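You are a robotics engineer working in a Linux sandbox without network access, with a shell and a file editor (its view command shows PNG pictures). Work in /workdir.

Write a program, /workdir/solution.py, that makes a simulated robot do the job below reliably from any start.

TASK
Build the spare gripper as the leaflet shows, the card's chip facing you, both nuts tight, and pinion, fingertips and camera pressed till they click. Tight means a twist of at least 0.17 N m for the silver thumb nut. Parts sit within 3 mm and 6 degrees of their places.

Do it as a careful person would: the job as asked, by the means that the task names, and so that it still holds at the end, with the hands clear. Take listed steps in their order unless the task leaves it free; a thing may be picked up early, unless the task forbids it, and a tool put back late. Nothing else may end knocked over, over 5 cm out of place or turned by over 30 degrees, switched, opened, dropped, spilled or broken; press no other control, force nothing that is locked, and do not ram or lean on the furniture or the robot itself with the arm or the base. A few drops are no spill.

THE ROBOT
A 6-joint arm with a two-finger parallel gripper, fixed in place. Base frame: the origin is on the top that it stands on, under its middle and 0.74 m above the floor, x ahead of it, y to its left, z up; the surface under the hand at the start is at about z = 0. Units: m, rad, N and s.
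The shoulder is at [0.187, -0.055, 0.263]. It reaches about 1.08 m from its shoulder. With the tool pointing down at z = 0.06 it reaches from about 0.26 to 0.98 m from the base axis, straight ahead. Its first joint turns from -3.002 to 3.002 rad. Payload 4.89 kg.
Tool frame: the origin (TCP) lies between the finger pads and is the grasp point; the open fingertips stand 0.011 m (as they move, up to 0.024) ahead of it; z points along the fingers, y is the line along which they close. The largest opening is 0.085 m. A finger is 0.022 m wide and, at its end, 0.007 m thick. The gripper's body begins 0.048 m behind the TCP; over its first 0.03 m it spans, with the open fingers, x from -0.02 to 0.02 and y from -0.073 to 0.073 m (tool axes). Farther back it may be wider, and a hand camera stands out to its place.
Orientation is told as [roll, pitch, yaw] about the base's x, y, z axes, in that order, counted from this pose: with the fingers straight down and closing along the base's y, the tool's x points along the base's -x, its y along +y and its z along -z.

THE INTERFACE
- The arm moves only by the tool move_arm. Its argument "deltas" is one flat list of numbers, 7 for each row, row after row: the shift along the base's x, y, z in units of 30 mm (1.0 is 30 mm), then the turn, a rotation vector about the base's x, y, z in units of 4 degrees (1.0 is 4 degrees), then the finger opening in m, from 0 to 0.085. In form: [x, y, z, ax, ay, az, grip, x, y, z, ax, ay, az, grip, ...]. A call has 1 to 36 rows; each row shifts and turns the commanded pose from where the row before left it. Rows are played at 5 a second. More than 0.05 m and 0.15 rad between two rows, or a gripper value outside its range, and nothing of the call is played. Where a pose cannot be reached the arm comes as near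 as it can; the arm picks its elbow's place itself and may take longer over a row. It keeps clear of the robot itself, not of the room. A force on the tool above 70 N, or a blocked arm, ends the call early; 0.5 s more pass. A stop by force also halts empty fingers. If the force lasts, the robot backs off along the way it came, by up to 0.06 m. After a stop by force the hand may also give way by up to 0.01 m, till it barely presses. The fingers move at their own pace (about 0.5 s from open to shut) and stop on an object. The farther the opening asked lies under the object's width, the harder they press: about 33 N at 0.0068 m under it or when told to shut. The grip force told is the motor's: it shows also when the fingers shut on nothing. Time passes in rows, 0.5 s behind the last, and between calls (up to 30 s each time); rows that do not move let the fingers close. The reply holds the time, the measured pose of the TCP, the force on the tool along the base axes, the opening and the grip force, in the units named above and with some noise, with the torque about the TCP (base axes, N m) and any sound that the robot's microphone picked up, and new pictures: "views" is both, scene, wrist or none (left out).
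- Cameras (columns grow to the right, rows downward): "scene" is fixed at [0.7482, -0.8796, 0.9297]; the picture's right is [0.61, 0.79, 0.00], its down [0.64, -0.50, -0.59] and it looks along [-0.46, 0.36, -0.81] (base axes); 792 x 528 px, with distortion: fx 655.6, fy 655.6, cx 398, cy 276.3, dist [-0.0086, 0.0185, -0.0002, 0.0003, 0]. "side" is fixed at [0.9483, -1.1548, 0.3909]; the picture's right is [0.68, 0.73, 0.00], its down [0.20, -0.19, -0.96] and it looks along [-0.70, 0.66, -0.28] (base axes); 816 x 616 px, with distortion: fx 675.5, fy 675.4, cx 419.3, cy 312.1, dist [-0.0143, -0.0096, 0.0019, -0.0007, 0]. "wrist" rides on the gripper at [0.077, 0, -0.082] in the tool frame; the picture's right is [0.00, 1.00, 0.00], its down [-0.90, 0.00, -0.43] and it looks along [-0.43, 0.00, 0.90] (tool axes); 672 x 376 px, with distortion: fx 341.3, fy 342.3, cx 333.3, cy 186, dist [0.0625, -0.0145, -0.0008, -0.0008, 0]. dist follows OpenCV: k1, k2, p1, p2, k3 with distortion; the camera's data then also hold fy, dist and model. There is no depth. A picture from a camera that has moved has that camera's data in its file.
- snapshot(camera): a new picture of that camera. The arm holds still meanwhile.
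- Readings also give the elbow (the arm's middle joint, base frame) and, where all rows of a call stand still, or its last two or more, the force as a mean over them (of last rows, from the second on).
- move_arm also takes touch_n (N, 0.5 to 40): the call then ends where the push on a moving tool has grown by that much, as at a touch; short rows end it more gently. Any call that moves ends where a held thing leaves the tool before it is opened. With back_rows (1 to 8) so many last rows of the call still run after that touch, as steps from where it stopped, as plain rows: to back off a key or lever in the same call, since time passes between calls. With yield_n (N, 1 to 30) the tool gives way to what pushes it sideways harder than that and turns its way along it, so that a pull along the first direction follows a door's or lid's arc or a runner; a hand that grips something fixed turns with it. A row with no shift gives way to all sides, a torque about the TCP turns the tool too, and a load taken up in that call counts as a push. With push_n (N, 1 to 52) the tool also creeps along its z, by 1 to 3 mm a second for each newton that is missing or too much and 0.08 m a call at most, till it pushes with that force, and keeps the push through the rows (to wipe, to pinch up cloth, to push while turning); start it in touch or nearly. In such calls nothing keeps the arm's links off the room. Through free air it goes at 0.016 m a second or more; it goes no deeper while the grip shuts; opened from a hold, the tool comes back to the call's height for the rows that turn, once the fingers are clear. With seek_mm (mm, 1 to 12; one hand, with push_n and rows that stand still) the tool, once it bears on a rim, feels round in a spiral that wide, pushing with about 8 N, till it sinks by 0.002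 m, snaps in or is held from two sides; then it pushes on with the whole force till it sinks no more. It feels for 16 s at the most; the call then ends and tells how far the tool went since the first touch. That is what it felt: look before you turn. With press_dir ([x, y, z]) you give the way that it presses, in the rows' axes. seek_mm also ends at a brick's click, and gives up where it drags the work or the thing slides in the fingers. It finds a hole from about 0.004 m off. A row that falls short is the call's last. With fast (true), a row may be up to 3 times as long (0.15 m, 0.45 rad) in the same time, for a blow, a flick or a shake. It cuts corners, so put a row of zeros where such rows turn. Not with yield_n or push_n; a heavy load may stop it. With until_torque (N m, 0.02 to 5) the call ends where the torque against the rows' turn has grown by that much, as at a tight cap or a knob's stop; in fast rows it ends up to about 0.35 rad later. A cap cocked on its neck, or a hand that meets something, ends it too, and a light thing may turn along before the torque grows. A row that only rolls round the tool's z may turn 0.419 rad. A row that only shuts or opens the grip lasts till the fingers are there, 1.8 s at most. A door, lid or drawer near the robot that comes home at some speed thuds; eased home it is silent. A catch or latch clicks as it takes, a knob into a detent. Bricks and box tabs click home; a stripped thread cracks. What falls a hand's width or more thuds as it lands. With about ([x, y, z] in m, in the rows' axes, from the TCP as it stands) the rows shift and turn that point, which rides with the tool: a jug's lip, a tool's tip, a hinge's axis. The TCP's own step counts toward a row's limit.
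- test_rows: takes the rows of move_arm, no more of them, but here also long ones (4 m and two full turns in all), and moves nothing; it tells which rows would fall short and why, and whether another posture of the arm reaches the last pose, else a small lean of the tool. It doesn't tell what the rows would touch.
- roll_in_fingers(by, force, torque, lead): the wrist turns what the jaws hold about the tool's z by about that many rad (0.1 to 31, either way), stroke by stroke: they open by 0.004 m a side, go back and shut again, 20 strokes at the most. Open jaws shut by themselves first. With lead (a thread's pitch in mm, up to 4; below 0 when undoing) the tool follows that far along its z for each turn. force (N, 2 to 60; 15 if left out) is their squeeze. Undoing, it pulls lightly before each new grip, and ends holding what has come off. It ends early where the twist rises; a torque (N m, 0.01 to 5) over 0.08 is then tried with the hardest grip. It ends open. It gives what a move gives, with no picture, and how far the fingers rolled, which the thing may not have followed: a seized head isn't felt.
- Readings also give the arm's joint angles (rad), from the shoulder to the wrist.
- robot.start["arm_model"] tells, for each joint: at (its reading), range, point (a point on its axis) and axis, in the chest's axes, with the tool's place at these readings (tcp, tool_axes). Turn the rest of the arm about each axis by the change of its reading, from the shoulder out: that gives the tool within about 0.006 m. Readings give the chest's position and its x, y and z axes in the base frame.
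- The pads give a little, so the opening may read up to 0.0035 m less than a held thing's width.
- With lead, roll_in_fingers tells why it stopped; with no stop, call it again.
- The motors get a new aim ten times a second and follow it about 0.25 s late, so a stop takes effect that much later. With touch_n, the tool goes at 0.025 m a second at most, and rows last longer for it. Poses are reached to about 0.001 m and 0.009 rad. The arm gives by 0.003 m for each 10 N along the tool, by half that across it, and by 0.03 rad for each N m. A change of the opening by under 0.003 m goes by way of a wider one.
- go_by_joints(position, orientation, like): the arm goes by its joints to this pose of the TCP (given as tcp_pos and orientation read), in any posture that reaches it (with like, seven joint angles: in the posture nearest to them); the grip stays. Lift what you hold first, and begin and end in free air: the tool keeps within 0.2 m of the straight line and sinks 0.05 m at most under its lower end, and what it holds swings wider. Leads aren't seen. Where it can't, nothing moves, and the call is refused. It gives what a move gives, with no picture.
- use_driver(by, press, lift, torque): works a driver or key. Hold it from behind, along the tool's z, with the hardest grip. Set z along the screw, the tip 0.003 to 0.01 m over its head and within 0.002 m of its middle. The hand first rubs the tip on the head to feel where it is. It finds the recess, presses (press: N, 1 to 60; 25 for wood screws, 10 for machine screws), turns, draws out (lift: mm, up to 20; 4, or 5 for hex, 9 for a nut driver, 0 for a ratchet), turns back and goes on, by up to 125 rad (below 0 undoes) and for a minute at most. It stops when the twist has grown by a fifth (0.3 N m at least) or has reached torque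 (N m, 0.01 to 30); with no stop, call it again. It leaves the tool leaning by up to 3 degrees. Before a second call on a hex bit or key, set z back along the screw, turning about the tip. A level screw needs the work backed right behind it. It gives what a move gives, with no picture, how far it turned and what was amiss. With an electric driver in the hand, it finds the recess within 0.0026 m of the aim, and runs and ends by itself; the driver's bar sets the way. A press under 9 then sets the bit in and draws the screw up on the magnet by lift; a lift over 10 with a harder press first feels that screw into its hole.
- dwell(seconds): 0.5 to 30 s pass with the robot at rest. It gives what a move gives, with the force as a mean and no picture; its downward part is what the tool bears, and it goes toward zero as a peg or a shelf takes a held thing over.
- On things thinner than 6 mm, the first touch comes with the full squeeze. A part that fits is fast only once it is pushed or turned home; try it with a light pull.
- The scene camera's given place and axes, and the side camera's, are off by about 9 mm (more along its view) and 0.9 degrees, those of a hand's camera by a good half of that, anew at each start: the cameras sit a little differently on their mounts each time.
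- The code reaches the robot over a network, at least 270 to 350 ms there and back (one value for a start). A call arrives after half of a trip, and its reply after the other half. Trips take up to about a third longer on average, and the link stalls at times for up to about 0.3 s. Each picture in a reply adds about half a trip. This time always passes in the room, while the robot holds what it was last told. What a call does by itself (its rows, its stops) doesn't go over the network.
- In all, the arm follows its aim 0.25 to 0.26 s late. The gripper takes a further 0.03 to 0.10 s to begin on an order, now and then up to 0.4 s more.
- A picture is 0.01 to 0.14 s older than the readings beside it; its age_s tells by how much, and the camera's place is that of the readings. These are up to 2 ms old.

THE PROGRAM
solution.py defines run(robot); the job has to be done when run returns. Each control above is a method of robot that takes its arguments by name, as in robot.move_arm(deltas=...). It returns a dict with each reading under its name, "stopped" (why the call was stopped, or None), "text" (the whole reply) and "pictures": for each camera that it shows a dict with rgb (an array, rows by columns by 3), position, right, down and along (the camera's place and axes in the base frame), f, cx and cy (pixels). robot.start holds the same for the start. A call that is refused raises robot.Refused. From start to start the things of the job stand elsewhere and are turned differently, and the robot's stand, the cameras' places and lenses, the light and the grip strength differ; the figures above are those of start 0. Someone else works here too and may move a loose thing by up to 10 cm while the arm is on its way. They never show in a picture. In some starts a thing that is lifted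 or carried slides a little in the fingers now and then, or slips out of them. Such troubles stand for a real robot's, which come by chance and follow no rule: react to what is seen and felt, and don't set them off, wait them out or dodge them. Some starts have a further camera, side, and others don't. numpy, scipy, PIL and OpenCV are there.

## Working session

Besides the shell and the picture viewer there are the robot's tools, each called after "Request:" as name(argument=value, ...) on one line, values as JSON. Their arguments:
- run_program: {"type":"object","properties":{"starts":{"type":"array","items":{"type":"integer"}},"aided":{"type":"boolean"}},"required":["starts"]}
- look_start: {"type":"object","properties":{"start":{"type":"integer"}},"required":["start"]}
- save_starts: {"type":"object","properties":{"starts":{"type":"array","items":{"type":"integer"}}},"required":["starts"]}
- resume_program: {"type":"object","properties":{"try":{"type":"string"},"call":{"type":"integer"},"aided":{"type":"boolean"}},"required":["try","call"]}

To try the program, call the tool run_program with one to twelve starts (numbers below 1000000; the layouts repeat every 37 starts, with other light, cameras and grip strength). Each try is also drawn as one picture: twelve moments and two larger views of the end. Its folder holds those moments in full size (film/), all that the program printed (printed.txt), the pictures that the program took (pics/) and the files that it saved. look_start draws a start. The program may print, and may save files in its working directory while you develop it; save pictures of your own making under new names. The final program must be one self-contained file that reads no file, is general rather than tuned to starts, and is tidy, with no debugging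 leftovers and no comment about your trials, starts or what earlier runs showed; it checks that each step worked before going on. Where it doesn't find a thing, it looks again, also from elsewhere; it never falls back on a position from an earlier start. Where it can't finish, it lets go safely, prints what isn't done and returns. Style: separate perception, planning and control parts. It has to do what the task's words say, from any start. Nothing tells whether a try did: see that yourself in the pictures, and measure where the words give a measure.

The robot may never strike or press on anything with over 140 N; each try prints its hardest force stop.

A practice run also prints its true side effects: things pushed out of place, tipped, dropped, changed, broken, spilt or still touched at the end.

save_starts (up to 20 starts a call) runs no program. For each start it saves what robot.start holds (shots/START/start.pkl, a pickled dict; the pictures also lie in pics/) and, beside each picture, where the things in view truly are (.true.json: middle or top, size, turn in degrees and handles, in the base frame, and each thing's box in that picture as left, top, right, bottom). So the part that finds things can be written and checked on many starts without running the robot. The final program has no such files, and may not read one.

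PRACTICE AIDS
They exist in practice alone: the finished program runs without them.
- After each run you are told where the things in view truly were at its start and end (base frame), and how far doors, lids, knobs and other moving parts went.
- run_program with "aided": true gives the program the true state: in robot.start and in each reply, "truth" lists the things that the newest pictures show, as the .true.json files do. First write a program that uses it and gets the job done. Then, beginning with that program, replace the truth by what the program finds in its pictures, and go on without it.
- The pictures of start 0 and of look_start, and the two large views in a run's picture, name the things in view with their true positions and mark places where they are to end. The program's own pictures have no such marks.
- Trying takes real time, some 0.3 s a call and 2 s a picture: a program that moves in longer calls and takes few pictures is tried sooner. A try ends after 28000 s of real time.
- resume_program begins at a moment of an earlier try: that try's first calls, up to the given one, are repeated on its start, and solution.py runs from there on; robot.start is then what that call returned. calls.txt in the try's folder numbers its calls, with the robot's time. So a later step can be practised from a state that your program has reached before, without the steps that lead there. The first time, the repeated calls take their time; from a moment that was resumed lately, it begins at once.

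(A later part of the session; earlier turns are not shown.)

```bash
cd /workdir && cat src/10_geometry.py src/20_shape.py src/30_kit.py
```

```text
"""Builds the spare gripper as its leaflet shows.

The file has five parts: geometry, the shapes of the kit, perception, planning and control.
Lengths are in metres and angles in radians, except in the drawings of the shapes (millimetres).
A pose is a 4 x 4 matrix.
"""
import itertools
from dataclasses import dataclass, field
from functools import cached_property, lru_cache

import cv2
import numpy as np
from scipy.spatial import ConvexHull
from scipy.spatial.transform import Rotation

# ======================================================================================
# Geometry
# ======================================================================================

MM = 1e-3
DEG = np.pi / 180


def pose(position=(0, 0, 0), turn=(0, 0, 0)):
    """The pose with this position and this rotation vector."""
    result = np.eye(4)
    result[:3, :3] = Rotation.from_rotvec(turn).as_matrix()
    result[:3, 3] = position
    return result


def upright(x, y, z=0.0, yaw=0.0):
    return pose((x, y, z), (0, 0, yaw))


def inverse(frame):
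    result = np.eye(4)
    result[:3, :3] = frame[:3, :3].T
    result[:3, 3] = -frame[:3, :3].T @ frame[:3, 3]
    return result


def apply(frame, points):
    return np.asarray(points, float) @ frame[:3, :3].T + frame[:3, 3]


def shifted(frame, shift):
    result = frame.copy()
    result[:3, 3] += shift
    return result


def raised(frame, height):
    return shifted(frame, (0, 0, height))


def turn_between(start, end):
    """The rotation vector, in the outer axes, that takes one pose's axes to another's."""
    return Rotation.from_matrix(end[:3, :3] @ start[:3, :3].T).as_rotvec()


def yaw_of(frame):
    return float(np.arctan2(-frame[0, 1], frame[1, 1]))


def tilt_of(frame):
    return float(np.arccos(min(1.0, abs(frame[2, 2]))))


def wrap(angle, period=2 * np.pi):
    return (angle + period / 2) % period - period / 2


def norm(vectors):
    return np.sqrt(np.einsum("...k,...k", vectors, vectors))


def unit(vectors):
    return vectors / np.maximum(norm(vectors)[..., None], 1e-12)


FINGERS_DOWN = pose(turn=(0, np.pi, 0))


def tool_pose(position, yaw=0.0, pitch=0.0):
    """Fingers down, closing along the base's y at yaw 0; pitch leans them about that line."""
    return upright(*position, yaw) @ pose(turn=(0, pitch, 0)) @ FINGERS_DOWN


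# ======================================================================================
# Shapes: unions of convex solids, with the edges that a camera can see of them
# ======================================================================================

@dataclass
class Solid:
    corners: np.ndarray
    colour: str
    edges: list = field(default_factory=list)
    cylinder: tuple = None

    def planes(self):
        return np.unique(np.round(ConvexHull(self.corners).equations, 7), axis=0)


def loft(lower, upper, colour):
    """The solid between two polygons whose corners correspond."""
    lower, upper = np.array(lower, float) * MM, np.array(upper, float) * MM
    edges = []
    for i in range(len(lower)):
        edges += [(lower[i - 1], lower[i]), (upper[i - 1], upper[i]), (lower[i], upper[i])]
    return Solid(np.vstack([lower, upper]), colour, edges)


def rectangle(x, y, length, width, z):
    return [(x + a * length / 2, y + b * width / 2, z) for a, b in ((-1, -1), (1, -1), (1, 1), (-1, 1))]


def box(x, y, length, width, bottom, top, colour):
    return loft(rectangle(x, y, length, width, bottom), rectangle(x, y, length, width, top), colour)


def circle(x, y, diameter, z, sides=16):
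    angles = np.arange(sides) * 2 * np.pi / sides
    return np.c_[x + diameter / 2 * np.cos(angles), y + diameter / 2 * np.sin(angles), np.full(sides, z)]


def cylinder(x, y, diameter, bottom, top, colour):
    corners = np.vstack([circle(x, y, diameter, bottom), circle(x, y, diameter, top)])
    return Solid(corners * MM, colour, cylinder=tuple(np.array([x, y, diameter / 2, bottom, top]) * MM))


class Shape:
    """Solids, and outlines on their faces (the rims of holes), sampled for matching with pictures."""

    def __init__(self, solids, outlines=(), spacing=1.5):
        self.solids = solids
        self.spacing = spacing * MM
        self.corners = np.vstack([solid.corners for solid in solids])
        self.low, self.high = self.corners.min(0), self.corners.max(0)
        self.middle = (self.low + self.high) / 2
        self.radius = norm(self.corners - self.middle).max()
        self._stack_planes()
        self._sample_edges([np.array(outline, float) * MM for outline in outlines])

    def _stack_planes(self):
        planes = [solid.planes() for solid in self.solids]
        self.planes = np.zeros((len(planes), max(map(len, planes)), 4), np.float32)
        self.planes[:, :, 3] = -1
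        for i, rows in enumerate(planes):
            self.planes[i, :len(rows)] = rows

    def _steps(self, length, least=1):
        count = max(least, int(length / self.spacing))
        return (np.arange(count) + 0.5) / count

    def _line(self, start, end):
        along = self._steps(norm(end - start))[:, None]
        return np.c_[start + along * (end - start), np.tile(unit(end - start), (len(along), 1))]

    def _ring(self, x, y, radius, z):
        angles = self._steps(2 * np.pi * radius, 12) * 2 * np.pi
        cos, sin, zero = np.cos(angles), np.sin(angles), 0 * angles
        return np.c_[x + radius * cos, y + radius * sin, z + zero, -sin, cos, zero]

    def _sample_edges(self, outlines):
        samples = [self._line(outline[i - 1], outline[i]) for outline in outlines for i in range(len(outline))]
        flanks = []
        for solid in self.solids:
            for start, end in solid.edges:
                line = self._line(start, end)
                samples.append(line[self._is_crease(line[:, :3], line[:, 3:])])
            if solid.cylinder:
                x, y, radius, bottom, top = solid.cylinder
                samples += [self._ring(x, y, radius, z) for z in (bottom, top)]
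                heights = bottom + self._steps(top - bottom) * (top - bottom)
                flanks += [(x, y, z, side * radius) for z in heights for side in (-1, 1)]
        self.edge_points, self.edge_tangents = np.hsplit(np.vstack(samples), 2)
        self.flanks = np.array(flanks).reshape(-1, 4)
        self.surface_points = np.vstack([self.corners, self.edge_points, self.flanks[::4, :3]])

    def _heights(self, points):
        """The height of each point over each face of each solid."""
        normals = self.planes[:, :, :3].reshape(-1, 3)
        heights = points.astype(np.float32) @ normals.T
        return heights.reshape((len(points),) + self.planes.shape[:2]) + self.planes[:, :, 3]

    def distance(self, points):
        """How far, at least, each point lies outside the shape (below zero: inside)."""
        return self._heights(points).max(2).min(1)

    def _is_crease(self, points, tangents):
        """False where an edge is buried or runs flush between two solids."""
        first = unit(np.cross(tangents, (0.31, 0.52, 0.8)))
        second = np.cross(tangents, first)
        angles = (np.arange(36) * np.pi / 18)[:, None, None]
        probes = points + 0.2 * MM * (np.cos(angles) * first + np.sin(angles) * second)
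        inside = (self.distance(probes.reshape(-1, 3)) < 0).reshape(36, -1).sum(0)
        return (abs(inside - 18) > 1) & (inside < 35)

    def hides(self, points, eye, margin=-0.15 * MM):
        """Which of the points the shape, grown by the margin, hides from the eye (all in its frame)."""
        start = self._heights(points) - np.float32(margin)
        rate = self._heights(eye[None]) - np.float32(margin) - start
        crossing = -start / np.where(abs(rate) < 1e-9, np.float32(1e-9), rate)
        enter = np.where(rate <= -1e-9, crossing, 0).max(2)
        leave = np.where(rate > -1e-9, crossing, 1).min(2)
        return (np.maximum(enter, 0) < np.minimum(leave, 1)).any(1)

    def edges(self, eye):
        """Points and tangents of all edges, with the cylinders' flanks as the eye sees them."""
        centres, radii = self.flanks[:, :3], self.flanks[:, 3:]
        toward = (eye - centres) * (1, 1, 0)
        reach = np.maximum(norm(toward)[:, None], abs(radii) + 1e-6)
        toward = toward / reach
        across = np.cross((0, 0, 1), toward)
        flanks = centres + radii ** 2 / reach * toward + radii * np.sqrt(1 - (radii / reach) ** 2) * across
        upward = np.tile((0.0, 0.0, 1.0), (len(flanks), 1))
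        return np.vstack([self.edge_points, flanks]), np.vstack([self.edge_tangents, upward])


# ======================================================================================
# The kit: each thing stands on z = 0 of its own frame, as it does on the bench
# ======================================================================================

@dataclass(eq=False)
class Kind:
    name: str
    shape: Shape
    colour: str
    period: float  # the turn about its z after which it is the same again; 0 for a round thing


@dataclass(eq=False)
class Thing:
    kind: Kind
    frame: np.ndarray

    @property
    def middle(self):
        return apply(self.frame, self.kind.shape.middle)

    def distance(self, points):
        return self.kind.shape.distance(apply(inverse(self.frame), points))


def draw_housing():
    """x points to the front, y along the racks."""
    solids = [box(0, 0, 97.1, 138.4, 0, 7.3, "silver"), box(3, 0, 130, 47.8, 26.6, 33.2, "dark"),
              cylinder(0, 0, 33, 33.2, 43.3, "dark"), box(56.2, 0, 18.4, 30.5, 33.2, 51.5, "dark"),
              box(-54, 0, 10, 44.9, 33.2, 48.45, "dark")]
    for side in (-1, 1):
        solids += [box(0, side * 59.05, 55.6, 73.5, 26.1, 61.5, "dark"),
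                   box(side * 30.9, side * 35, 21.8, 21.6, 46.3, 61.5, "dark"),
                   box(0, side * 44, 24.7, 7.2, 61.5, 65.3, "dark"),
                   cylinder(0, side * 30, 5.5, 61.5, 92.75, "silver"),
                   cylinder(0, side * 87, 4.6, 61.5, 72, "silver"),
                   cylinder(side * 32, side * 35, 4.6, 61.5, 72, "silver")]
        for end in (-1, 1):
            solids += [cylinder(end * 40.3, side * 59.9, 9.3, 7.3, 11.9, "silver"),
                       box(end * 25.9, side * 64.05, 3.8, 27.5, 61.5, 65.4, "dark")]
    mouths = [circle(0, 0, 26.1, 43.3, 32), rectangle(56.2, 0, 9.5, 20.75, 51.5), rectangle(-54, 0, 2.5, 36.9, 48.45)]
    return Shape(solids, mouths, spacing=2.5)


def draw_sleeve(diameter, height, bore, colour):
    return Shape([cylinder(0, 0, diameter, 0, height, colour)], [circle(0, 0, bore, height)], spacing=1.0)


def draw_motor():
    return Shape([cylinder(0, 0, 24.6, 0, 15.5, "silver"), cylinder(0, 0, 24.6, 15.5, 27.5, "brass"),
                  cylinder(0, 0, 3.8, 27.5, 36.3, "silver")])


def draw_rack():
    return Shape([box(-57, -0.2, 19.85, 34.4, 0, 14.6, "white"), box(9.9, -12.6, 113.9, 9.65, 0, 9.6, "white"),
                  box(-56.9, 5.5, 11.6, 11.3, 14.6, 30.6, "white")])


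def draw_cover():
    holes = [circle(x, 0, 7.2, 7.7) for x in (-30, 30)]
    return Shape([box(0, 0, 91.7, 55.7, 0, 7.7, "teal")], holes, spacing=2.0)


def draw_nut():
    return Shape([cylinder(0, 0, 13.6, 0, 6.6, "silver"), cylinder(0, 0, 23.9, 6.6, 16.8, "silver")],
                 [circle(0, 0, 9.65, 16.8)], spacing=1.2)


def draw_bracket():
    return Shape([box(0, 0, 19.7, 7.8, 0, 59.2, "silver"), box(0, 0, 27.5, 17, 59.2, 63.4, "silver"),
                  box(0, 0, 15.4, 7.8, 63.4, 72.6, "silver")])


def draw_card():
    """The chip is on the side of -y."""
    return Shape([box(0, 0, 35.8, 1.6, 0, 45.7, "green"), box(0, -1.5, 14, 1.4, 16.4, 30.2, "dark")])


def draw_finger():
    """It leans toward +x."""
    profile = [(-15, 17), (5, 17), (14.85, 46.2), (14.85, 59.35), (-1.1, 59.35)]
    arm = loft(*([(x, y, z) for x, z in profile] for y in (-9.75, 9.75)), "orange")
    return Shape([box(-5, 0, 19.9, 19.5, 0, 17, "orange"), arm, box(6.95, 0, 7.6, 13.4, 59.35, 72.6, "orange")])


def draw_camera():
    lenses = [circle(x, 0, 12.2, 28.3) for x in (-10, 10)]
    return Shape([box(0, 0, 32.3, 23.4, 0, 9.5, "dark"), box(0, 0, 39.5, 23.4, 9.5, 28.1, "dark")], lenses)


def draw_holder():
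    return Shape([box(0, 0, 140, 50, 0, 7.7, "wood"), box(-35, 0, 48.5, 12.1, 7.7, 23.5, "wood"),
                  box(40, 0, 32, 20, 7.7, 23.5, "wood")], spacing=2.0)


def draw_leaflet():
    """It leans back from its lower edge, toward -x."""
    profile = [(0, 0), (-160, 250), (-162, 248.7), (-2.4, 0)]
    return Shape([loft(*([(x, y, z) for x, z in profile] for y in (-210, 210)), "white")], spacing=8.0)


def draw_palm():
    """The robot's own palm, camera and wrist flange, in the tool's frame."""
    return Shape([box(0, 0, 40, 60, -72, -62, "dark"), box(0, 0, 75, 85, -150, -72, "dark"),
                  box(62, 0, 66, 34, -130, -72, "dark"), box(-50, 0, 30, 40, -140, -95, "dark")], spacing=6.0)


@lru_cache(maxsize=None)
def jaws_at(opening_mm):
    """The robot's own fingers and their links, in the tool's frame."""
    pad, tip = opening_mm / 2, fingertip_lead(opening_mm * MM) / MM
    links = [((22, pad, pad + 7.5, tip), (22, pad, pad + 7.5, tip - 38)),
             ((15, pad + 6, pad + 13, tip - 4), (27, pad + 2, pad + 32, tip - 48)),
             ((39, pad + 1, pad + 14, tip - 39), (39, 6, 20, -78)),
             ((27, pad + 18, pad + 32, tip - 48), (27, 50, 69, -62 - 0.3 * opening_mm))]
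    solids = [loft(*(rectangle(0, side * (inner + outer) / 2, width, outer - inner, z)
                     for width, inner, outer, z in ends), "dark") for ends in links for side in (-1, 1)]
    return Kind("jaws", Shape(solids, spacing=3.0), "dark", np.pi)


def fingertip_lead(opening):
    """How far the fingertips stand ahead of the TCP: each finger swings on a link."""
    return float(np.sqrt(0.0575 ** 2 - (opening / 2 - 0.0057) ** 2) - 0.033)


PALM = Kind("palm", draw_palm(), "dark", 2 * np.pi)
LEAFLET = Kind("leaflet", draw_leaflet(), "white", 2 * np.pi)
HOUSING = Kind("housing", draw_housing(), "dark", 2 * np.pi)
HOLDER = Kind("holder", draw_holder(), "wood", 2 * np.pi)
MOTOR = Kind("motor", draw_motor(), "brass", 0)
PINION = Kind("pinion", draw_sleeve(23.5, 8.9, 4.35, "brass"), "brass", 0)
SPACER = Kind("spacer", draw_sleeve(13.7, 11.4, 6.75, "blue"), "blue", 0)
ROLLER = Kind("roller", draw_sleeve(15.6, 8.3, 6.07, "silver"), "silver", 0)
STOP = Kind("end stop", draw_sleeve(13.85, 13.2, 5.75, "red"), "red", 0)
RACK = Kind("rack", draw_rack(), "white", 2 * np.pi)
COVER = Kind("cover", draw_cover(), "teal", np.pi)
NUT = Kind("thumb nut", draw_nut(), "silver", 0)
BRACKET = Kind("bracket", draw_bracket(), "silver", np.pi)
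CARD = Kind("card", draw_card(), "green", 2 * np.pi)
FINGER = Kind("finger", draw_finger(), "orange", 2 * np.pi)
TIP = Kind("fingertip", Shape([box(0, 0, 15.7, 21.9, 0, 23.15, "dark")], spacing=1.2), "dark", np.pi)
CAMERA = Kind("camera", draw_camera(), "dark", np.pi)
```

```bash
cd /workdir && cat src/40_perception.py
```

```text
# ======================================================================================
# Perception: things are found by their colours and edges, then fitted to the edges
# ======================================================================================

# The logarithms of red over green and of blue over green, counted from the bench's colour.
HUES = {"red": (1.16, -0.11), "orange": (0.75, -1.0), "brass": (0.3, -1.1), "wood": (0.3, -0.6),
        "green": (-0.27, -0.5), "teal": (-0.96, -0.03), "blue": (-0.38, 0.65)}
DIRECTIONS = 8
FIXED = 1e-7
ON_A_SURFACE = (0.02, 0.02, FIXED, FIXED, FIXED, 0.3)  # how far a fit may shift and turn a thing


class View:
    """A picture, its camera, and what rides in front of that camera."""

    def __init__(self, picture, riders=(), correction=np.eye(4)):
        self.told = np.eye(4)
        axes = np.array([picture["right"], picture["down"], picture["along"]], float).T
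        self.told[:3, :3] = Rotation.from_matrix(axes).as_matrix()
        self.told[:3, 3] = picture["position"]
        self.camera = self.told @ correction
        self.focal = np.array([picture["f"], picture.get("fy", picture["f"])], float)
        self.centre = np.array([picture["cx"], picture["cy"]], float)
        self.distortion = np.array(picture.get("dist", np.zeros(5)), float)
        self.image = cv2.GaussianBlur(np.asarray(picture["rgb"], np.float32), (0, 0), 0.6)
        self.size = np.array(self.image.shape[1::-1])
        self.riders = list(riders)
        self.coloured = lru_cache(maxsize=None)(self._coloured)

    @property
    def eye(self):
        return self.camera[:3, 3]

    def pixels_of(self, points, camera=None):
        local = apply(inverse(self.camera if camera is None else camera), points)
        depth = np.maximum(local[..., 2], 1e-3)
        x, y = local[..., 0] / depth, local[..., 1] / depth
        k1, k2, p1, p2, k3 = self.distortion
        square = np.minimum(x * x + y * y, 2.0)
        radial = 1 + square * (k1 + square * (k2 + square * k3))
        bent = [x * radial + 2 * p1 * x * y + p2 * (square + 2 * x * x),
                y * radial + 2 * p2 * x * y + p1 * (square + 2 * y * y)]
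        return np.stack(bent, -1) * self.focal + self.centre

    def points_at(self, pixels, height):
        """Where the pixels' rays meet a level plane."""
        matrix = np.array([[self.focal[0], 0, self.centre[0]], [0, self.focal[1], self.centre[1]], [0, 0, 1]])
        flat = cv2.undistortPoints(np.array(pixels, float).reshape(-1, 1, 2), matrix, self.distortion)[:, 0]
        rays = np.c_[flat, np.ones(len(flat))] @ self.camera[:3, :3].T
        return self.eye + rays * ((height - self.eye[2]) / np.minimum(rays[:, 2], -0.05))[:, None]

    def holds(self, pixels, border=4):
        return ((pixels > border) & (pixels < self.size - 1 - border)).all(-1)

    def read(self, chart, pixels):
        spots = np.clip(np.rint(pixels).astype(int), 0, self.size - 1)
        return chart[spots[..., 1], spots[..., 0]]

    def scale_at(self, point):
        """Pixels for each metre."""
        return self.focal[0] / max((point - self.eye) @ self.camera[:3, 2], 0.05)

    def silhouette(self, things, colour=None):
        mask = np.zeros(self.image.shape[:2], np.uint8)
        for thing in things:
            for solid in thing.kind.shape.solids:
                corners = apply(thing.frame, solid.corners)
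                corners = corners[(corners - self.eye) @ self.camera[:3, 2] > 0.02]
                if len(corners) > 2 and colour in (None, solid.colour):
                    outline = cv2.convexHull(np.rint(self.pixels_of(corners)).astype(np.int32))
                    cv2.fillConvexPoly(mask, outline, 1)
        return mask > 0

    @cached_property
    def gradients(self):
        return np.stack([cv2.Sobel(self.image, -1, *order, scale=1 / 8) for order in ((1, 0), (0, 1))], -1)

    @cached_property
    def steepness(self):
        return np.sqrt((self.gradients ** 2).sum((2, 3)) / 3)

    @cached_property
    def grain(self):
        return max(0.7, float(np.percentile(self.steepness, 30)))

    @cached_property
    def edge_charts(self):
        """For each direction, how much of an edge across that direction lies at or beside each pixel."""
        rise = self.steepness - 0.8 * cv2.GaussianBlur(self.steepness, (0, 0), 2.0) - self.grain
        strength = np.maximum(rise, 0) / (abs(rise) + self.grain)
        charts = []
        for angle in np.arange(DIRECTIONS) * np.pi / DIRECTIONS:
            across = self.gradients @ np.float32([np.cos(angle), np.sin(angle)])
            share = (across ** 2).mean(2) / (self.steepness ** 2 + 1e-6)
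            charts.append(cv2.dilate(strength * share ** 4, np.ones((3, 3), np.uint8)))
        return np.stack(charts)

    @cached_property
    def smooth(self):
        return cv2.blur(self.steepness, (7, 7)) < 2.5 * self.grain

    @cached_property
    def tints(self):
        """For each pixel: red over green, blue over green and brightness, counted from the bench's."""
        plain = self.image[self.smooth]
        bench = np.median(plain[plain[:, 1] > 0.6 * np.percentile(plain[:, 1], 80)], axis=0)
        ratio = np.log((self.image + 3) / (bench + 3))
        return np.stack([ratio[..., 0] - ratio[..., 1], ratio[..., 2] - ratio[..., 1], ratio.mean(2)], -1)

    def _coloured(self, colour):
        hue, brightness = self.tints[..., :2], self.tints[..., 2]
        if colour in HUES:
            a, b = np.array(HUES[colour]) / np.dot(HUES[colour], HUES[colour])
            along = hue @ (a, b)
            return (along > 0.45) & (abs(hue @ (-b, a)) < 0.35 * along)
        grey = norm(hue) < 0.3
        return grey & {"dark": brightness < -0.4, "silver": brightness > -1.3, "white": brightness > 0.0}[colour]

    @cached_property
    def bench(self):
        """The pixels within the outline of the bench's top."""
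        plain = self.smooth & (norm(self.tints[..., :2]) < 0.07) & (abs(self.tints[..., 2]) < 0.45)
        plain = cv2.morphologyEx(plain.astype(np.uint8), cv2.MORPH_OPEN, np.ones((9, 9), np.uint8))
        mask = np.zeros_like(plain)
        if plain.any():
            cv2.fillConvexPoly(mask, cv2.convexHull(cv2.findNonZero(plain)), 1)
        return mask > 0


def grown(mask, pixels):
    size = 2 * int(pixels) + 1
    return cv2.dilate(mask.astype(np.uint8), np.ones((size, size), np.uint8)) > 0


def visible_edges(view, thing, others=()):
    """The thing's edges that the view should show: points in its frame, their pixels, and normals there."""
    shape = thing.kind.shape
    eye = apply(inverse(thing.frame), view.eye)
    points, tangents = shape.edges(eye)
    placed = apply(thing.frame, points)
    pixels = view.pixels_of(placed)
    along = view.pixels_of(apply(thing.frame, points + tangents * MM)) - pixels
    seen = view.holds(pixels) & (norm(along) > 0.25 * MM * view.scale_at(thing.middle))
    seen[seen] = ~shape.hides(points[seen], eye)
    sight = unit(thing.middle - view.eye)
    for other in list(others) + view.riders if seen.any() else ():
        toward = other.middle - view.eye
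        if other is not thing and norm(toward - toward @ sight * sight) < other.kind.shape.radius + shape.radius:
            local = inverse(other.frame)
            margin = 1.0 * MM if other in view.riders else -0.15 * MM
            seen[seen] = ~other.kind.shape.hides(apply(local, placed[seen]), apply(local, view.eye), margin)
    return points[seen], pixels[seen], unit(along[seen] @ ((0, 1), (-1, 0)))


def nearest_edges(view, pixels, normals, reach):
    """How far along each normal the picture has its nearest clear edge, and how much that edge counts."""
    steps = np.arange(-reach - 1, reach + 1.01, 0.5)
    profiles = 0
    for aside in (-1, 0, 1):
        line = (pixels + aside * normals @ ((0, 1), (-1, 0)))[:, None] + steps[:, None] * normals[:, None]
        profiles = profiles + cv2.remap(view.image, line.astype(np.float32), None, cv2.INTER_CUBIC,
                                        borderMode=cv2.BORDER_REPLICATE) / 3
    slopes = norm(profiles[:, 2:] - profiles[:, :-2]) / np.sqrt(3)
    before, here, after, steps = slopes[:, :-2], slopes[:, 1:-1], slopes[:, 2:], steps[2:-2]
    peaks = (here >= before) & (here > after) & (here > max(2.0, 1.5 * view.grain))
    merits = peaks * np.sqrt(here) * np.exp(-0.5 * (steps / (0.6 * reach)) ** 2)
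    best = np.arange(len(pixels)), merits.argmax(1)
    bend = np.minimum(before[best] - 2 * here[best] + after[best], -1e-6)
    offsets = steps[best[1]] + 0.5 * np.clip(0.5 * (before[best] - after[best]) / bend, -0.5, 0.5)
    return offsets, peaks[best] * here[best] / (here[best] + 5)


def common_shift(view, pixels, normals, reach):
    """Like nearest_edges, for edges that may all be far off by the same shift."""
    steps = np.arange(-reach, reach + 1)
    shifts = np.stack(np.meshgrid(steps, steps), -1).reshape(-1, 2)
    few = slice(None, None, 1 + len(pixels) // 250)
    spots = np.clip(np.rint(pixels[few]).astype(int) + shifts[:, None], 0, view.size - 1)
    marks = view.edge_charts[direction_of(normals[few]), spots[..., 1], spots[..., 0]].mean(1)
    best = shifts[np.argmax(marks * (1 - 0.15 * norm(shifts) / reach))]
    return normals @ best, np.ones(len(pixels))


def edge_equations(view, thing, others, pivot, reach):
    """How far the thing's edges lie from the picture's, and how that goes with its pose and the camera's."""
    points, pixels, normals = visible_edges(view, thing, others)
    if len(points) < 8:
        return np.zeros((0, 12)), np.zeros(0), np.zeros(0)
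    offsets, weights = (nearest_edges if reach < 10 else common_shift)(view, pixels, normals, reach)
    placed = apply(thing.frame, points)
    changes = [pose(change[:3], change[3:]) for change in np.eye(6) * 1e-5]
    moved = [view.pixels_of(apply(pivot @ change @ inverse(pivot), placed)) for change in changes]
    moved += [view.pixels_of(placed, view.camera @ change) for change in changes]
    return ((np.array(moved) - pixels) * normals).sum(2).T / 1e-5, offsets, weights


def fit(thing, views, others=(), freedom=ON_A_SURFACE, pivot=None, reaches=(4, 3, 2, 1.5), camera_freedom=None):
    """The thing moved onto the views' edges, as far as it is free to shift and turn along the pivot's axes.

    With camera_freedom, the place of the views' camera on its mount is corrected as well.
    """
    stiffness = (0.4 / np.r_[freedom, camera_freedom or (FIXED,) * 6]) ** 2
    pivot = pose(thing.middle) if pivot is None else pivot
    others = [other for other in others if other is not thing]
    total = np.zeros(12)
    for reach in reaches:
        equations = [edge_equations(view, thing, others, pivot, reach) for view in views]
        slopes, offsets, weights = map(np.concatenate, zip(*equations))
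        step = np.zeros(12)
        for spread in reach * np.array([1, 0.5, 0.3, 0.2, 0.2, 0.2]):
            trust = weights ** 2 / (1 + ((offsets - slopes @ step) / spread) ** 2)
            step = np.linalg.solve(slopes.T @ (slopes * trust[:, None]) + np.diag(stiffness),
                                   slopes.T @ (trust * offsets) - stiffness * total)
        total += step
        moved = pivot @ pose(step[:3], step[3:6])
        thing, pivot = Thing(thing.kind, moved @ inverse(pivot) @ thing.frame), moved
        for view in views if camera_freedom else ():
            view.camera = view.camera @ pose(step[6:9], step[9:])
    return thing


def support(thing, views, others=()):
    """From 0 to 1: how well the views bear out the thing's edges and colour. None if they don't show it."""
    marks, counts = [], []
    for view in views:
        points, pixels, normals = visible_edges(view, thing, others)
        if len(points) >= min(60, 0.2 * len(thing.kind.shape.edge_points)):
            scale = view.scale_at(thing.middle)
            offsets, weights = nearest_edges(view, pixels, normals, 3.0)
            near = np.exp(-0.5 * (offsets / max(0.8, 0.45 * MM * scale)) ** 2)
            spots = np.rint(pixels).astype(int)
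            aligned = view.edge_charts[direction_of(normals), spots[:, 1], spots[:, 0]] > 0.1
            cover = [other for other in list(others) + view.riders
                     if other is not thing and norm(other.middle - view.eye) < norm(thing.middle - view.eye)]
            face = view.silhouette([thing], thing.kind.colour) & ~view.silhouette(cover)
            share = view.coloured(thing.kind.colour)[face].mean() if face.any() else 1.0
            marks.append(np.mean(near * aligned * (weights > 0)) * min(1.0, share / 0.5))
            counts.append(len(points))
    return float(np.average(marks, weights=counts)) if marks else None


def direction_of(vectors):
    """The number of the edge chart for edges across these directions in a picture."""
    return np.rint(np.arctan2(vectors[..., 1], vectors[..., 0]) * DIRECTIONS / np.pi).astype(int) % DIRECTIONS


@lru_cache(maxsize=None)
def sketch(shape, toward):
    """A few of the edges that are seen from a rough direction: their points, and points a step along them."""
    eye = shape.middle + 0.3 * unit(np.array(toward, float))
    points, tangents = shape.edges(eye)
    order = np.random.default_rng(0).permutation(len(points))[:300]
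    order = order[norm(np.cross(tangents[order], unit(eye - points[order]))) > 0.3]
    order = order[~shape.hides(points[order], eye)][:80]
    return np.stack([points[order], points[order] + tangents[order] * MM])


def suggestions(view, kind, height, free, count):
    """Upright poses on a level plane, at free pixels, where the view has the kind's colour and edges."""
    shape = kind.shape
    main = max((solid for solid in shape.solids if solid.colour == kind.colour),
               key=lambda solid: np.ptp(solid.corners[:, :2], axis=0).prod())
    anchor = main.corners.mean(0)
    scale = view.scale_at(view.points_at(view.centre, height)[0])
    seeds = free & grown(view.coloured(kind.colour), 3 * MM * scale)
    if kind.colour in ("silver", "white"):
        seeds &= grown(view.steepness > 5 * view.grain, 7 * MM * scale)
    seeds = np.argwhere(seeds[::2, ::2])[:, ::-1] * 2
    turn = min(12 * DEG, 3.0 / (scale * norm(shape.corners[:, :2] - anchor[:2]).max()))
    yaws = np.linspace(0, kind.period, int(kind.period / turn) + 1, endpoint=False)
    turned = [upright(0, 0, 0, yaw) @ pose(-anchor) for yaw in yaws]
    border = 150
    charts = np.pad(view.edge_charts * grown(view.bench, 15), ((0, 0), (border, border), (border, border)))
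    strides = np.array([1, charts.shape[2]])
    tiles = (seeds // 56) @ (1, 1000)
    found = []
    for tile in np.unique(tiles):
        spots = seeds[tiles == tile]
        middle = spots.mean(0)
        place = view.points_at(middle, height + anchor[2])[0]
        for yaw, frame in zip(yaws, turned):
            toward = np.rint(5 * unit(view.eye - place) @ frame[:3, :3]).astype(int)
            pixels, further = view.pixels_of(apply(frame, sketch(shape, tuple(toward))) + place)
            offsets = np.clip(np.rint(pixels - middle).astype(int), -border, border) @ strides
            offsets += direction_of((further - pixels) @ ((0, 1), (-1, 0))) * charts[0].size
            marks = charts.take(((spots + border) @ strides)[:, None] + offsets).mean(1)
            found += [(marks[i], spots[i], yaw) for i in np.argsort(-marks)[:3 if kind.period else 60]]
    chosen = []
    for mark, spot, yaw in sorted(found, key=lambda entry: -entry[0]):
        if mark < 0.1 or len(chosen) == count:
            break
        if all(norm(spot - other) > 8 * MM * scale or abs(wrap(yaw - other_yaw, kind.period or 1)) > 0.5
               for other, other_yaw in chosen):
            chosen.append((spot, yaw))
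    return [Thing(kind, upright(*view.points_at(spot, height + anchor[2])[0], yaw) @ pose(-anchor))
            for spot, yaw in chosen]


def find_leaflet(views, housing):
    """The leaflet, from the line along which a large pale sheet meets the bench. None if there is none."""
    rim = []
    for view in views:
        pale = (view.coloured("white") & (view.tints[..., 2] > 0.15)).astype(np.uint8)
        outlines = cv2.findContours(pale, cv2.RETR_EXTERNAL, cv2.CHAIN_APPROX_NONE)[0]
        for outline in outlines:
            pixels = outline[:, 0][view.holds(outline[:, 0])]
            if cv2.contourArea(cv2.convexHull(outline)) > 8000 and len(pixels):
                rim.append(view.points_at(pixels[::2], 0.0)[:, :2])
    if not rim:
        return None
    rim = np.vstack(rim) - housing.frame[:2, 3]
    best = (0, None)
    for yaw in yaw_of(housing.frame) + np.arange(-60, 60, 0.5) * DEG:
        ahead, along = (rim @ upright(0, 0, 0, yaw)[:2, :2]).T
        counts, bounds = np.histogram(ahead, np.arange(-0.6, -0.05, 2 * MM))
        counts = counts[1:] + counts[:-1]
        front = np.flatnonzero(counts > 0.6 * counts.max())[-1:]
        if len(front) and counts[front[0]] > best[0]:
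            edge = bounds[front[0] + 1]
            ends = np.percentile(along[abs(ahead - edge) < 2 * MM], (1, 99))
            best = (counts[front[0]], upright(*housing.frame[:3, 3], yaw) @ pose((edge, ends.mean(), 0)))
    return fit(Thing(LEAFLET, best[1]), views, reaches=(6, 4, 3)) if best[0] > 60 else None


def overlap(first, second):
    """Whether two things would take up the same room."""
    if norm(first.middle - second.middle) > first.kind.shape.radius + second.kind.shape.radius:
        return False
    for one, other in ((first, second), (second, first)):
        shape = one.kind.shape
        probes = np.vstack([shape.edge_points] + [solid.corners.mean(0) for solid in shape.solids])
        if other.distance(apply(one.frame, probes)).min() < -2 * MM:
            return True
    return False


def detect(kind, count, views, known, height=0.0, least=0.5):
    """Up to so many things of a kind, standing on the bench clear of the known ones, the surest first."""
    rated = []
    for view in views:
        free = view.bench & ~view.silhouette(list(known) + view.riders)
        for guess in suggestions(view, kind, height, free, 2 * count + 2):
            if any(norm(guess.middle - thing.middle) < 3 * MM and norm(turn_between(guess.frame, thing.frame)) < 0.2
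                   for _, thing in rated):
                continue
            thing = fit(guess, [view], known, reaches=(4, 2))
            if (support(thing, [view], known) or 0.0) > 0.7 * least:
                thing = fit(thing, views, known, reaches=(3, 2, 1.5))
                rated.append((support(thing, views, known) or 0.0, thing))
    found = []
    for mark, thing in sorted(rated, key=lambda entry: -entry[0]):
        if mark > least and len(found) < count and not any(overlap(thing, other) for other in found + list(known)):
            found.append(thing)
    return found


def detect_in_holder(holder, views, known):
    """The card and the bracket, where they stand in the holder."""
    found = []
    for kind, place in ((CARD, -35 * MM), (BRACKET, 40 * MM)):
        guesses = [Thing(kind, holder.frame @ upright(place, 0, 8 * MM, yaw))
                   for yaw in np.arange(0, kind.period - 0.1, np.pi)]
        fitted = [fit(guess, views, known) for guess in guesses]
        best = max(fitted, key=lambda thing: support(thing, views, known) or 0.0)
        if (support(best, views, known) or 0.0) > 0.4:
            found.append(best)
    return found
```

```bash
cd /workdir && cat src/50_planning.py src/60_arm.py
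```

```text
# ======================================================================================
# Planning: the leaflet's steps, the grips, and poses that keep hand and arm clear
# ======================================================================================

@dataclass
class Step:
    name: str
    kind: Kind
    onto: str  # the step whose part carries this one
    place: tuple  # x, y, z (mm) and yaw (degrees) in that part's frame
    depth: float  # how far (mm) the part goes down its pin or into its socket
    fixing: str = "sits"

    def goal(self, carrier):
        return carrier.frame @ upright(*np.array(self.place[:3]) * MM, self.place[3] * DEG)


STEPS = [
    Step("motor", MOTOR, "housing", (0, 0, 34, 0), 10),
    Step("pinion", PINION, "housing", (0, 0, 63.5, 0), 7.5, "clicks"),
    Step("left spacer", SPACER, "housing", (0, -30, 62, 0), 31),
    Step("right spacer", SPACER, "housing", (0, 30, 62, 0), 31),
    Step("back roller", ROLLER, "housing", (-32, -35, 62, 0), 10),
    Step("front roller", ROLLER, "housing", (32, 35, 62, 0), 10),
    Step("left end stop", STOP, "housing", (0, -87, 62, 0), 10),
    Step("right end stop", STOP, "housing", (0, 87, 62, 0), 10),
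    Step("front rack", RACK, "housing", (5.5, -9.9, 62, 90), 12),
    Step("back rack", RACK, "housing", (-5.5, 9.9, 62, -90), 12),
    Step("cover", COVER, "housing", (0, 0, 74, 90), 19),
    Step("left nut", NUT, "housing", (0, -30, 82, 0), 11, "screws"),
    Step("right nut", NUT, "housing", (0, 30, 82, 0), 11, "screws"),
    Step("bracket", BRACKET, "housing", (56.2, 0, 34, 90), 18),
    Step("card", CARD, "housing", (-54, 0, 34, 90), 15),
    Step("left finger", FINGER, "front rack", (-51.9, 5.5, 15, 0), 16),
    Step("right finger", FINGER, "back rack", (-51.9, 5.5, 15, 0), 16),
    Step("left fingertip", TIP, "left finger", (6.95, 0, 60, 0), 13, "clicks"),
    Step("right fingertip", TIP, "right finger", (6.95, 0, 60, 0), 13, "clicks"),
    Step("camera", CAMERA, "bracket", (0, 0, 64, 0), 9, "clicks"),
]


@dataclass(eq=False)
class Grip:
    width: float
    tool: np.ndarray  # in the part's frame


def grips_from_above(width, reach, x=0.0, y=0.0, yaw=0.0):
    """Fingertips down to this height on the part, closing along its y turned by yaw; the hand either way round."""
    height = reach * MM + fingertip_lead(width * MM)
    return [Grip(width * MM, tool_pose((x * MM, y * MM, height), (yaw + flip) * DEG)) for flip in (0, 180)]


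GRIPS = {
    MOTOR: grips_from_above(25, 13)[:1],
    PINION: grips_from_above(23.5, 1.5)[:1],
    SPACER: grips_from_above(14, 5)[:1],
    ROLLER: grips_from_above(16, 1.5)[:1],
    STOP: grips_from_above(14, 5)[:1],
    RACK: grips_from_above(35, 5.5, x=-60),
    COVER: grips_from_above(56, 1.5)[:1],
    NUT: grips_from_above(24, 6)[:1],
    BRACKET: grips_from_above(8, 65)[:1],
    CARD: grips_from_above(2, 33),
    FINGER: grips_from_above(20, 38, x=3),
    TIP: grips_from_above(16, 6, yaw=90)[:1] + grips_from_above(22, 6)[:1],
    CAMERA: grips_from_above(24, 10)[:1],
}
RELEASE_GAP = 2.5 * MM


class ArmModel:
    """The arm's joints, from the model that the robot gives."""

    def __init__(self, start):
        model = start["arm_model"]
        real = [i for i, axis in enumerate(model["axis"]) if any(axis)]
        self.real = real
        self.rest = np.array(model["at"])[real]
        self.limits = np.array(model["range"])[real]
        self.points = np.array(model["point"])[real] + start["chest position"]
        self.axes = unit(np.array(model["axis"])[real])
        self.tool = pose(np.add(model["tcp"], start["chest position"]))
        self.tool[:3, :3] = Rotation.from_matrix(np.array(model["tool_axes"]).T).as_matrix()

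    def joints_at(self, angles):
        """Points on the joints' axes, those axes, and the tool's pose."""
        moved, points, axes = np.eye(4), [], []
        for point, axis, change in zip(self.points, self.axes, angles - self.rest):
            points.append(apply(moved, point))
            axes.append(moved[:3, :3] @ axis)
            moved = moved @ pose(point, axis * change) @ pose(-point)
        return np.array(points), np.array(axes), moved @ self.tool

    def solve(self, tool):
        """The joint angles for a tool pose, in the posture of the start. None if it is out of reach."""
        bearings = [np.arctan2(*(frame[:2, 3] - self.points[0, :2])[::-1]) for frame in (self.tool, tool)]
        angles = self.rest.copy()
        angles[0] += wrap(bearings[1] - bearings[0])
        angles[-1] += wrap(bearings[1] - bearings[0] - yaw_of(tool) + yaw_of(self.tool))
        for _ in range(30):
            points, axes, reached = self.joints_at(angles)
            error = np.r_[tool[:3, 3] - reached[:3, 3], turn_between(reached, tool)]
            if norm(error) < 1e-4:
                angles[-1] = wrap(angles[-1])
                inside = (angles > self.limits[:, 0] + 0.08) & (angles < self.limits[:, 1] - 0.08)
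                return angles if inside.all() else None
            step = np.linalg.lstsq(np.c_[np.cross(axes, reached[:3, 3] - points), axes].T, error, rcond=None)[0]
            angles += step / max(1.0, abs(step).max() / 0.4)
        return None

    def room(self, angles, things):
        """The gap between the things and the arm's links from the elbow to the flange."""
        joints = self.joints_at(angles)[0][2:]
        spine = np.vstack([np.linspace(start - 0.02 * unit(end - start), end, 20)
                           for start, end in zip(joints, joints[1:])])
        return min([thing.distance(spine).min() - 0.045 for thing in things], default=1.0)


def hand_at(tool, opening):
    return [Thing(jaws_at(round(opening / MM)), tool), Thing(PALM, tool)]


def room_between(movers, things, enough=0.02):
    """The smallest gap between two groups of things, as far as it is under what is enough."""
    least = enough
    for pair in itertools.product(movers, things):
        for one, other in (pair, pair[::-1]):
            shape = other.kind.shape
            points = apply(inverse(other.frame) @ one.frame, one.kind.shape.surface_points)
            near = ((points > shape.low - least) & (points < shape.high + least)).all(1)
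            if near.any():
                least = min(least, float(shape.distance(points[near]).min()))
    return least


def symmetries(kind):
    return [upright(0, 0, 0, yaw) for yaw in np.arange(0, 2 * np.pi - 0.01, kind.period or 15 * DEG)]


@dataclass
class Stance:
    """The hand at a part, before it closes or after it has opened."""
    part: Thing
    grip: Grip
    opening: float
    merit: float

    @property
    def tool(self):
        return self.part.frame @ self.grip.tool


def stances(model, part, grip, gaps, things, wanted_room):
    """The ways to put the hand round a part with this grip, the roomiest first."""
    found = []
    for turn in symmetries(part.kind):
        turned = Thing(part.kind, part.frame @ turn)
        tool = turned.frame @ grip.tool
        angles = model.solve(tool)
        if angles is None or model.room(angles, things) < 5 * MM:
            continue
        for gap in gaps:
            opening = grip.width + 2 * gap
            room = min(room_between(hand_at(raised(tool, lift), opening), things, wanted_room) for lift in (0, 0.04))
            if room > 0.3 * MM:
                merit = min(room, gap + 2 * MM) / wanted_room - 0.02 * abs(angles[-1])
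                found.append(Stance(turned, grip, opening, merit))
    return sorted(found, key=lambda stance: -stance.merit)


def transfers(model, parts, goal, things):
    """Pairs of stances that take one of the parts to the goal, the best first."""
    pairs = []
    for grip in GRIPS[goal.kind]:
        puts = stances(model, goal, grip, [RELEASE_GAP], [thing for thing in things if thing not in parts], 4 * MM)
        for part in parts if puts else ():
            others = [thing for thing in things if thing is not part]
            picks = stances(model, part, grip, [6 * MM, 3.5 * MM], others, 8 * MM)
            pairs += [(part, pick, puts[0]) for pick in picks]
    return sorted(pairs, key=lambda pair: -pair[1].merit - pair[2].merit)


def viewpoint(mount, target, distance, yaw, pitch):
    """The tool pose at which the wrist camera looks at a point from this far."""
    tool = tool_pose((0, 0, 0), yaw, pitch)
    return shifted(tool, target - apply(tool @ mount, (0, 0, distance)))


def course(start, end, spin, longest=0.04, softly=True):
    """The poses of a straight move that turns by spin about the vertical, with short steps at its ends."""
    rest = turn_between(start, upright(0, 0, 0, -spin) @ end)
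    length = max(norm(end[:3, 3] - start[:3, 3]), 0.3 * (abs(spin) + norm(rest)), 1e-6)
    poses, done = [], 0.0
    while done < length:
        done += min(longest, 0.35 * done + 1.5 * MM, 0.5 * (length - done) + (0.4 if softly else 4) * MM)
        share = min(1.0, done / length)
        frame = upright(0, 0, 0, share * spin) @ pose(turn=share * rest) @ start
        frame[:3, 3] = start[:3, 3] + share * (end[:3, 3] - start[:3, 3])
        poses.append(frame)
    return poses


# ======================================================================================
# Control: the arm
# ======================================================================================

GIVE = np.array([0.15, 0.15, 0.3]) * MM  # how far each newton bends the downward tool aside


class Arm:
    """Moves the arm by rows, and keeps track of the pose that those rows have commanded."""

    def __init__(self, robot):
        self.robot = robot
        self.reply = robot.start
        self.model = ArmModel(robot.start)
        self.aim = self.tool
        self.doubt = 1.0
        self.grip = min(0.085, self.opening)
        self.sounds = []

    @property
    def tool(self):
        turn = Rotation.from_euler("xyz", self.reply["orientation"]).as_rotvec()
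        return pose(self.reply["tcp_pos"], turn) @ FINGERS_DOWN

    @property
    def opening(self):
        return self.reply["opening"]

    @property
    def force(self):
        return np.array(self.reply.get("mean force", self.reply["force"]))

    def _note(self, reply):
        self.reply = reply
        self.sounds += [line[6:].strip() for line in reply["text"].splitlines() if line.startswith("heard:")]
        trace_reply(reply)  # DEV

    def _rows(self, poses):
        return [[*(end[:3, 3] - start[:3, 3]) / 0.03, *turn_between(start, end) / (4 * DEG), self.grip]
                for start, end in zip([self.aim] + poses, poses)]

    def _track(self):
        """Brings the aim toward what the readings tell of it; they lie about half a millimetre apart."""
        load = self.force if norm(self.force) > 2.5 else np.zeros(3)
        error = self.tool[:3, 3] - GIVE * load - self.aim[:3, 3]
        gain = 1.0 if norm(error) > 3 * MM else self.doubt / (self.doubt + 1)
        self.doubt = min(1.0, self.doubt * (1 - gain) + 0.15) if gain < 1 else 1.0
        self.aim = shifted(self.aim, gain * error)
        if norm(turn_between(self.aim, self.tool)) > 0.015:
            self.aim[:3, :3] = self.tool[:3, :3]

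    def play(self, poses, still=0, picture=False, **options):
        """Runs through the poses, then stands for some rows. True if nothing stopped the arm."""
        poses = list(poses)
        poses += [poses[-1] if poses else self.aim] * still
        while poses:
            batch, poses = poses[:36], poses[36:]
            if picture and not poses:
                options["views"] = "wrist"
            deltas = [float(number) for row in self._rows(batch) for number in row]
            self._note(self.robot.move_arm(deltas=deltas, **options))
            self.aim = batch[-1]
            if self.reply["stopped"] or "push_n" in options:
                self.doubt = 1e3
                break
        self._track()
        return not self.reply["stopped"]

    def spin_to(self, target):
        """The turn about the vertical that takes the hand to the target within the wrist's range."""
        direct = wrap(yaw_of(target) - yaw_of(self.aim))
        angles = self.model.solve(target) if norm(turn_between(self.aim, target)) + norm(
            target[:2, 3] - self.aim[:2, 3]) > 0.05 else None
        if angles is None:
            return direct
        change = angles - np.array(self.reply["joint angles"])[self.model.real]
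        return direct + 2 * np.pi * round((change[0] - change[-1] - direct) / (2 * np.pi))

    def can_reach(self, *targets):
        """Asks the robot whether it could go through these poses."""
        spin, start = self.spin_to(targets[0]), self.aim
        turns = [upright(0, 0, 0, share * spin) @ start for share in (0.25, 0.5, 0.75)]
        for share, frame in zip((0.25, 0.5, 0.75), turns):
            frame[:3, 3] = start[:3, 3] + share * (targets[0][:3, 3] - start[:3, 3])
        deltas = [float(number) for row in self._rows(turns + list(targets)) for number in row]
        return "fall short" not in self.robot.test_rows(deltas=deltas)["text"]

    def move(self, target, **options):
        longest = 5 * MM if "touch_n" in options else 0.04
        return self.play(course(self.aim, target, self.spin_to(target), longest), **options)

    def travel(self, target, height, **options):
        """Up to a height, across, and down to the target."""
        height = max(height, target[2, 3])
        up = raised(self.aim, max(0.0, height - self.aim[2, 3]))
        over = raised(target, height - target[2, 3])
        poses = course(self.aim, up, 0, softly=False) + course(up, over, self.spin_to(target))
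        if height - target[2, 3] > MM:
            poses += course(over, target, 0)
        return self.play(poses, **options)

    def settle(self, target, point=(0, 0, 0), within=0.35 * MM, tries=4):
        """Small moves till a point that rides with the tool is where the target would have it, sideways."""
        for _ in range(tries):
            error = apply(target, point) - apply(self.tool, point)
            if norm(error[:2]) < within and abs(error[2]) < 0.7 * MM:
                break
            self.play([shifted(self.aim, 0.75 * error)])

    def set_grip(self, opening, **options):
        self.grip = float(np.clip(opening, 0.0, 0.085))
        self.play([], still=3, **options)

    def push(self, force, rows=5, **options):
        """Pushes along the fingers. Returns how far the tool went."""
        before = self.tool[2, 3]
        self.play([], still=rows, push_n=force, **options)
        return before - self.tool[2, 3]

    def ease(self):
        """Takes the load off the tool without moving what it holds."""
        self.play([], still=3)
        for _ in range(4):
            if norm(self.force) < 1.8:
                break
            self.play([shifted(self.aim, 0.9 * GIVE * self.force)], still=3)

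    def twist(self, angle, **options):
        self._note(self.robot.roll_in_fingers(by=angle, **options))
        self.grip = min(0.085, self.opening)
        self.doubt = 1e3
        self._track()

    def picture(self):
        """The wrist camera's picture of this moment."""
        pictures = self.reply.get("pictures") or {}
        if "wrist" not in pictures:
            self.play([], still=1, picture=True)
        return self.reply["pictures"]["wrist"]
```

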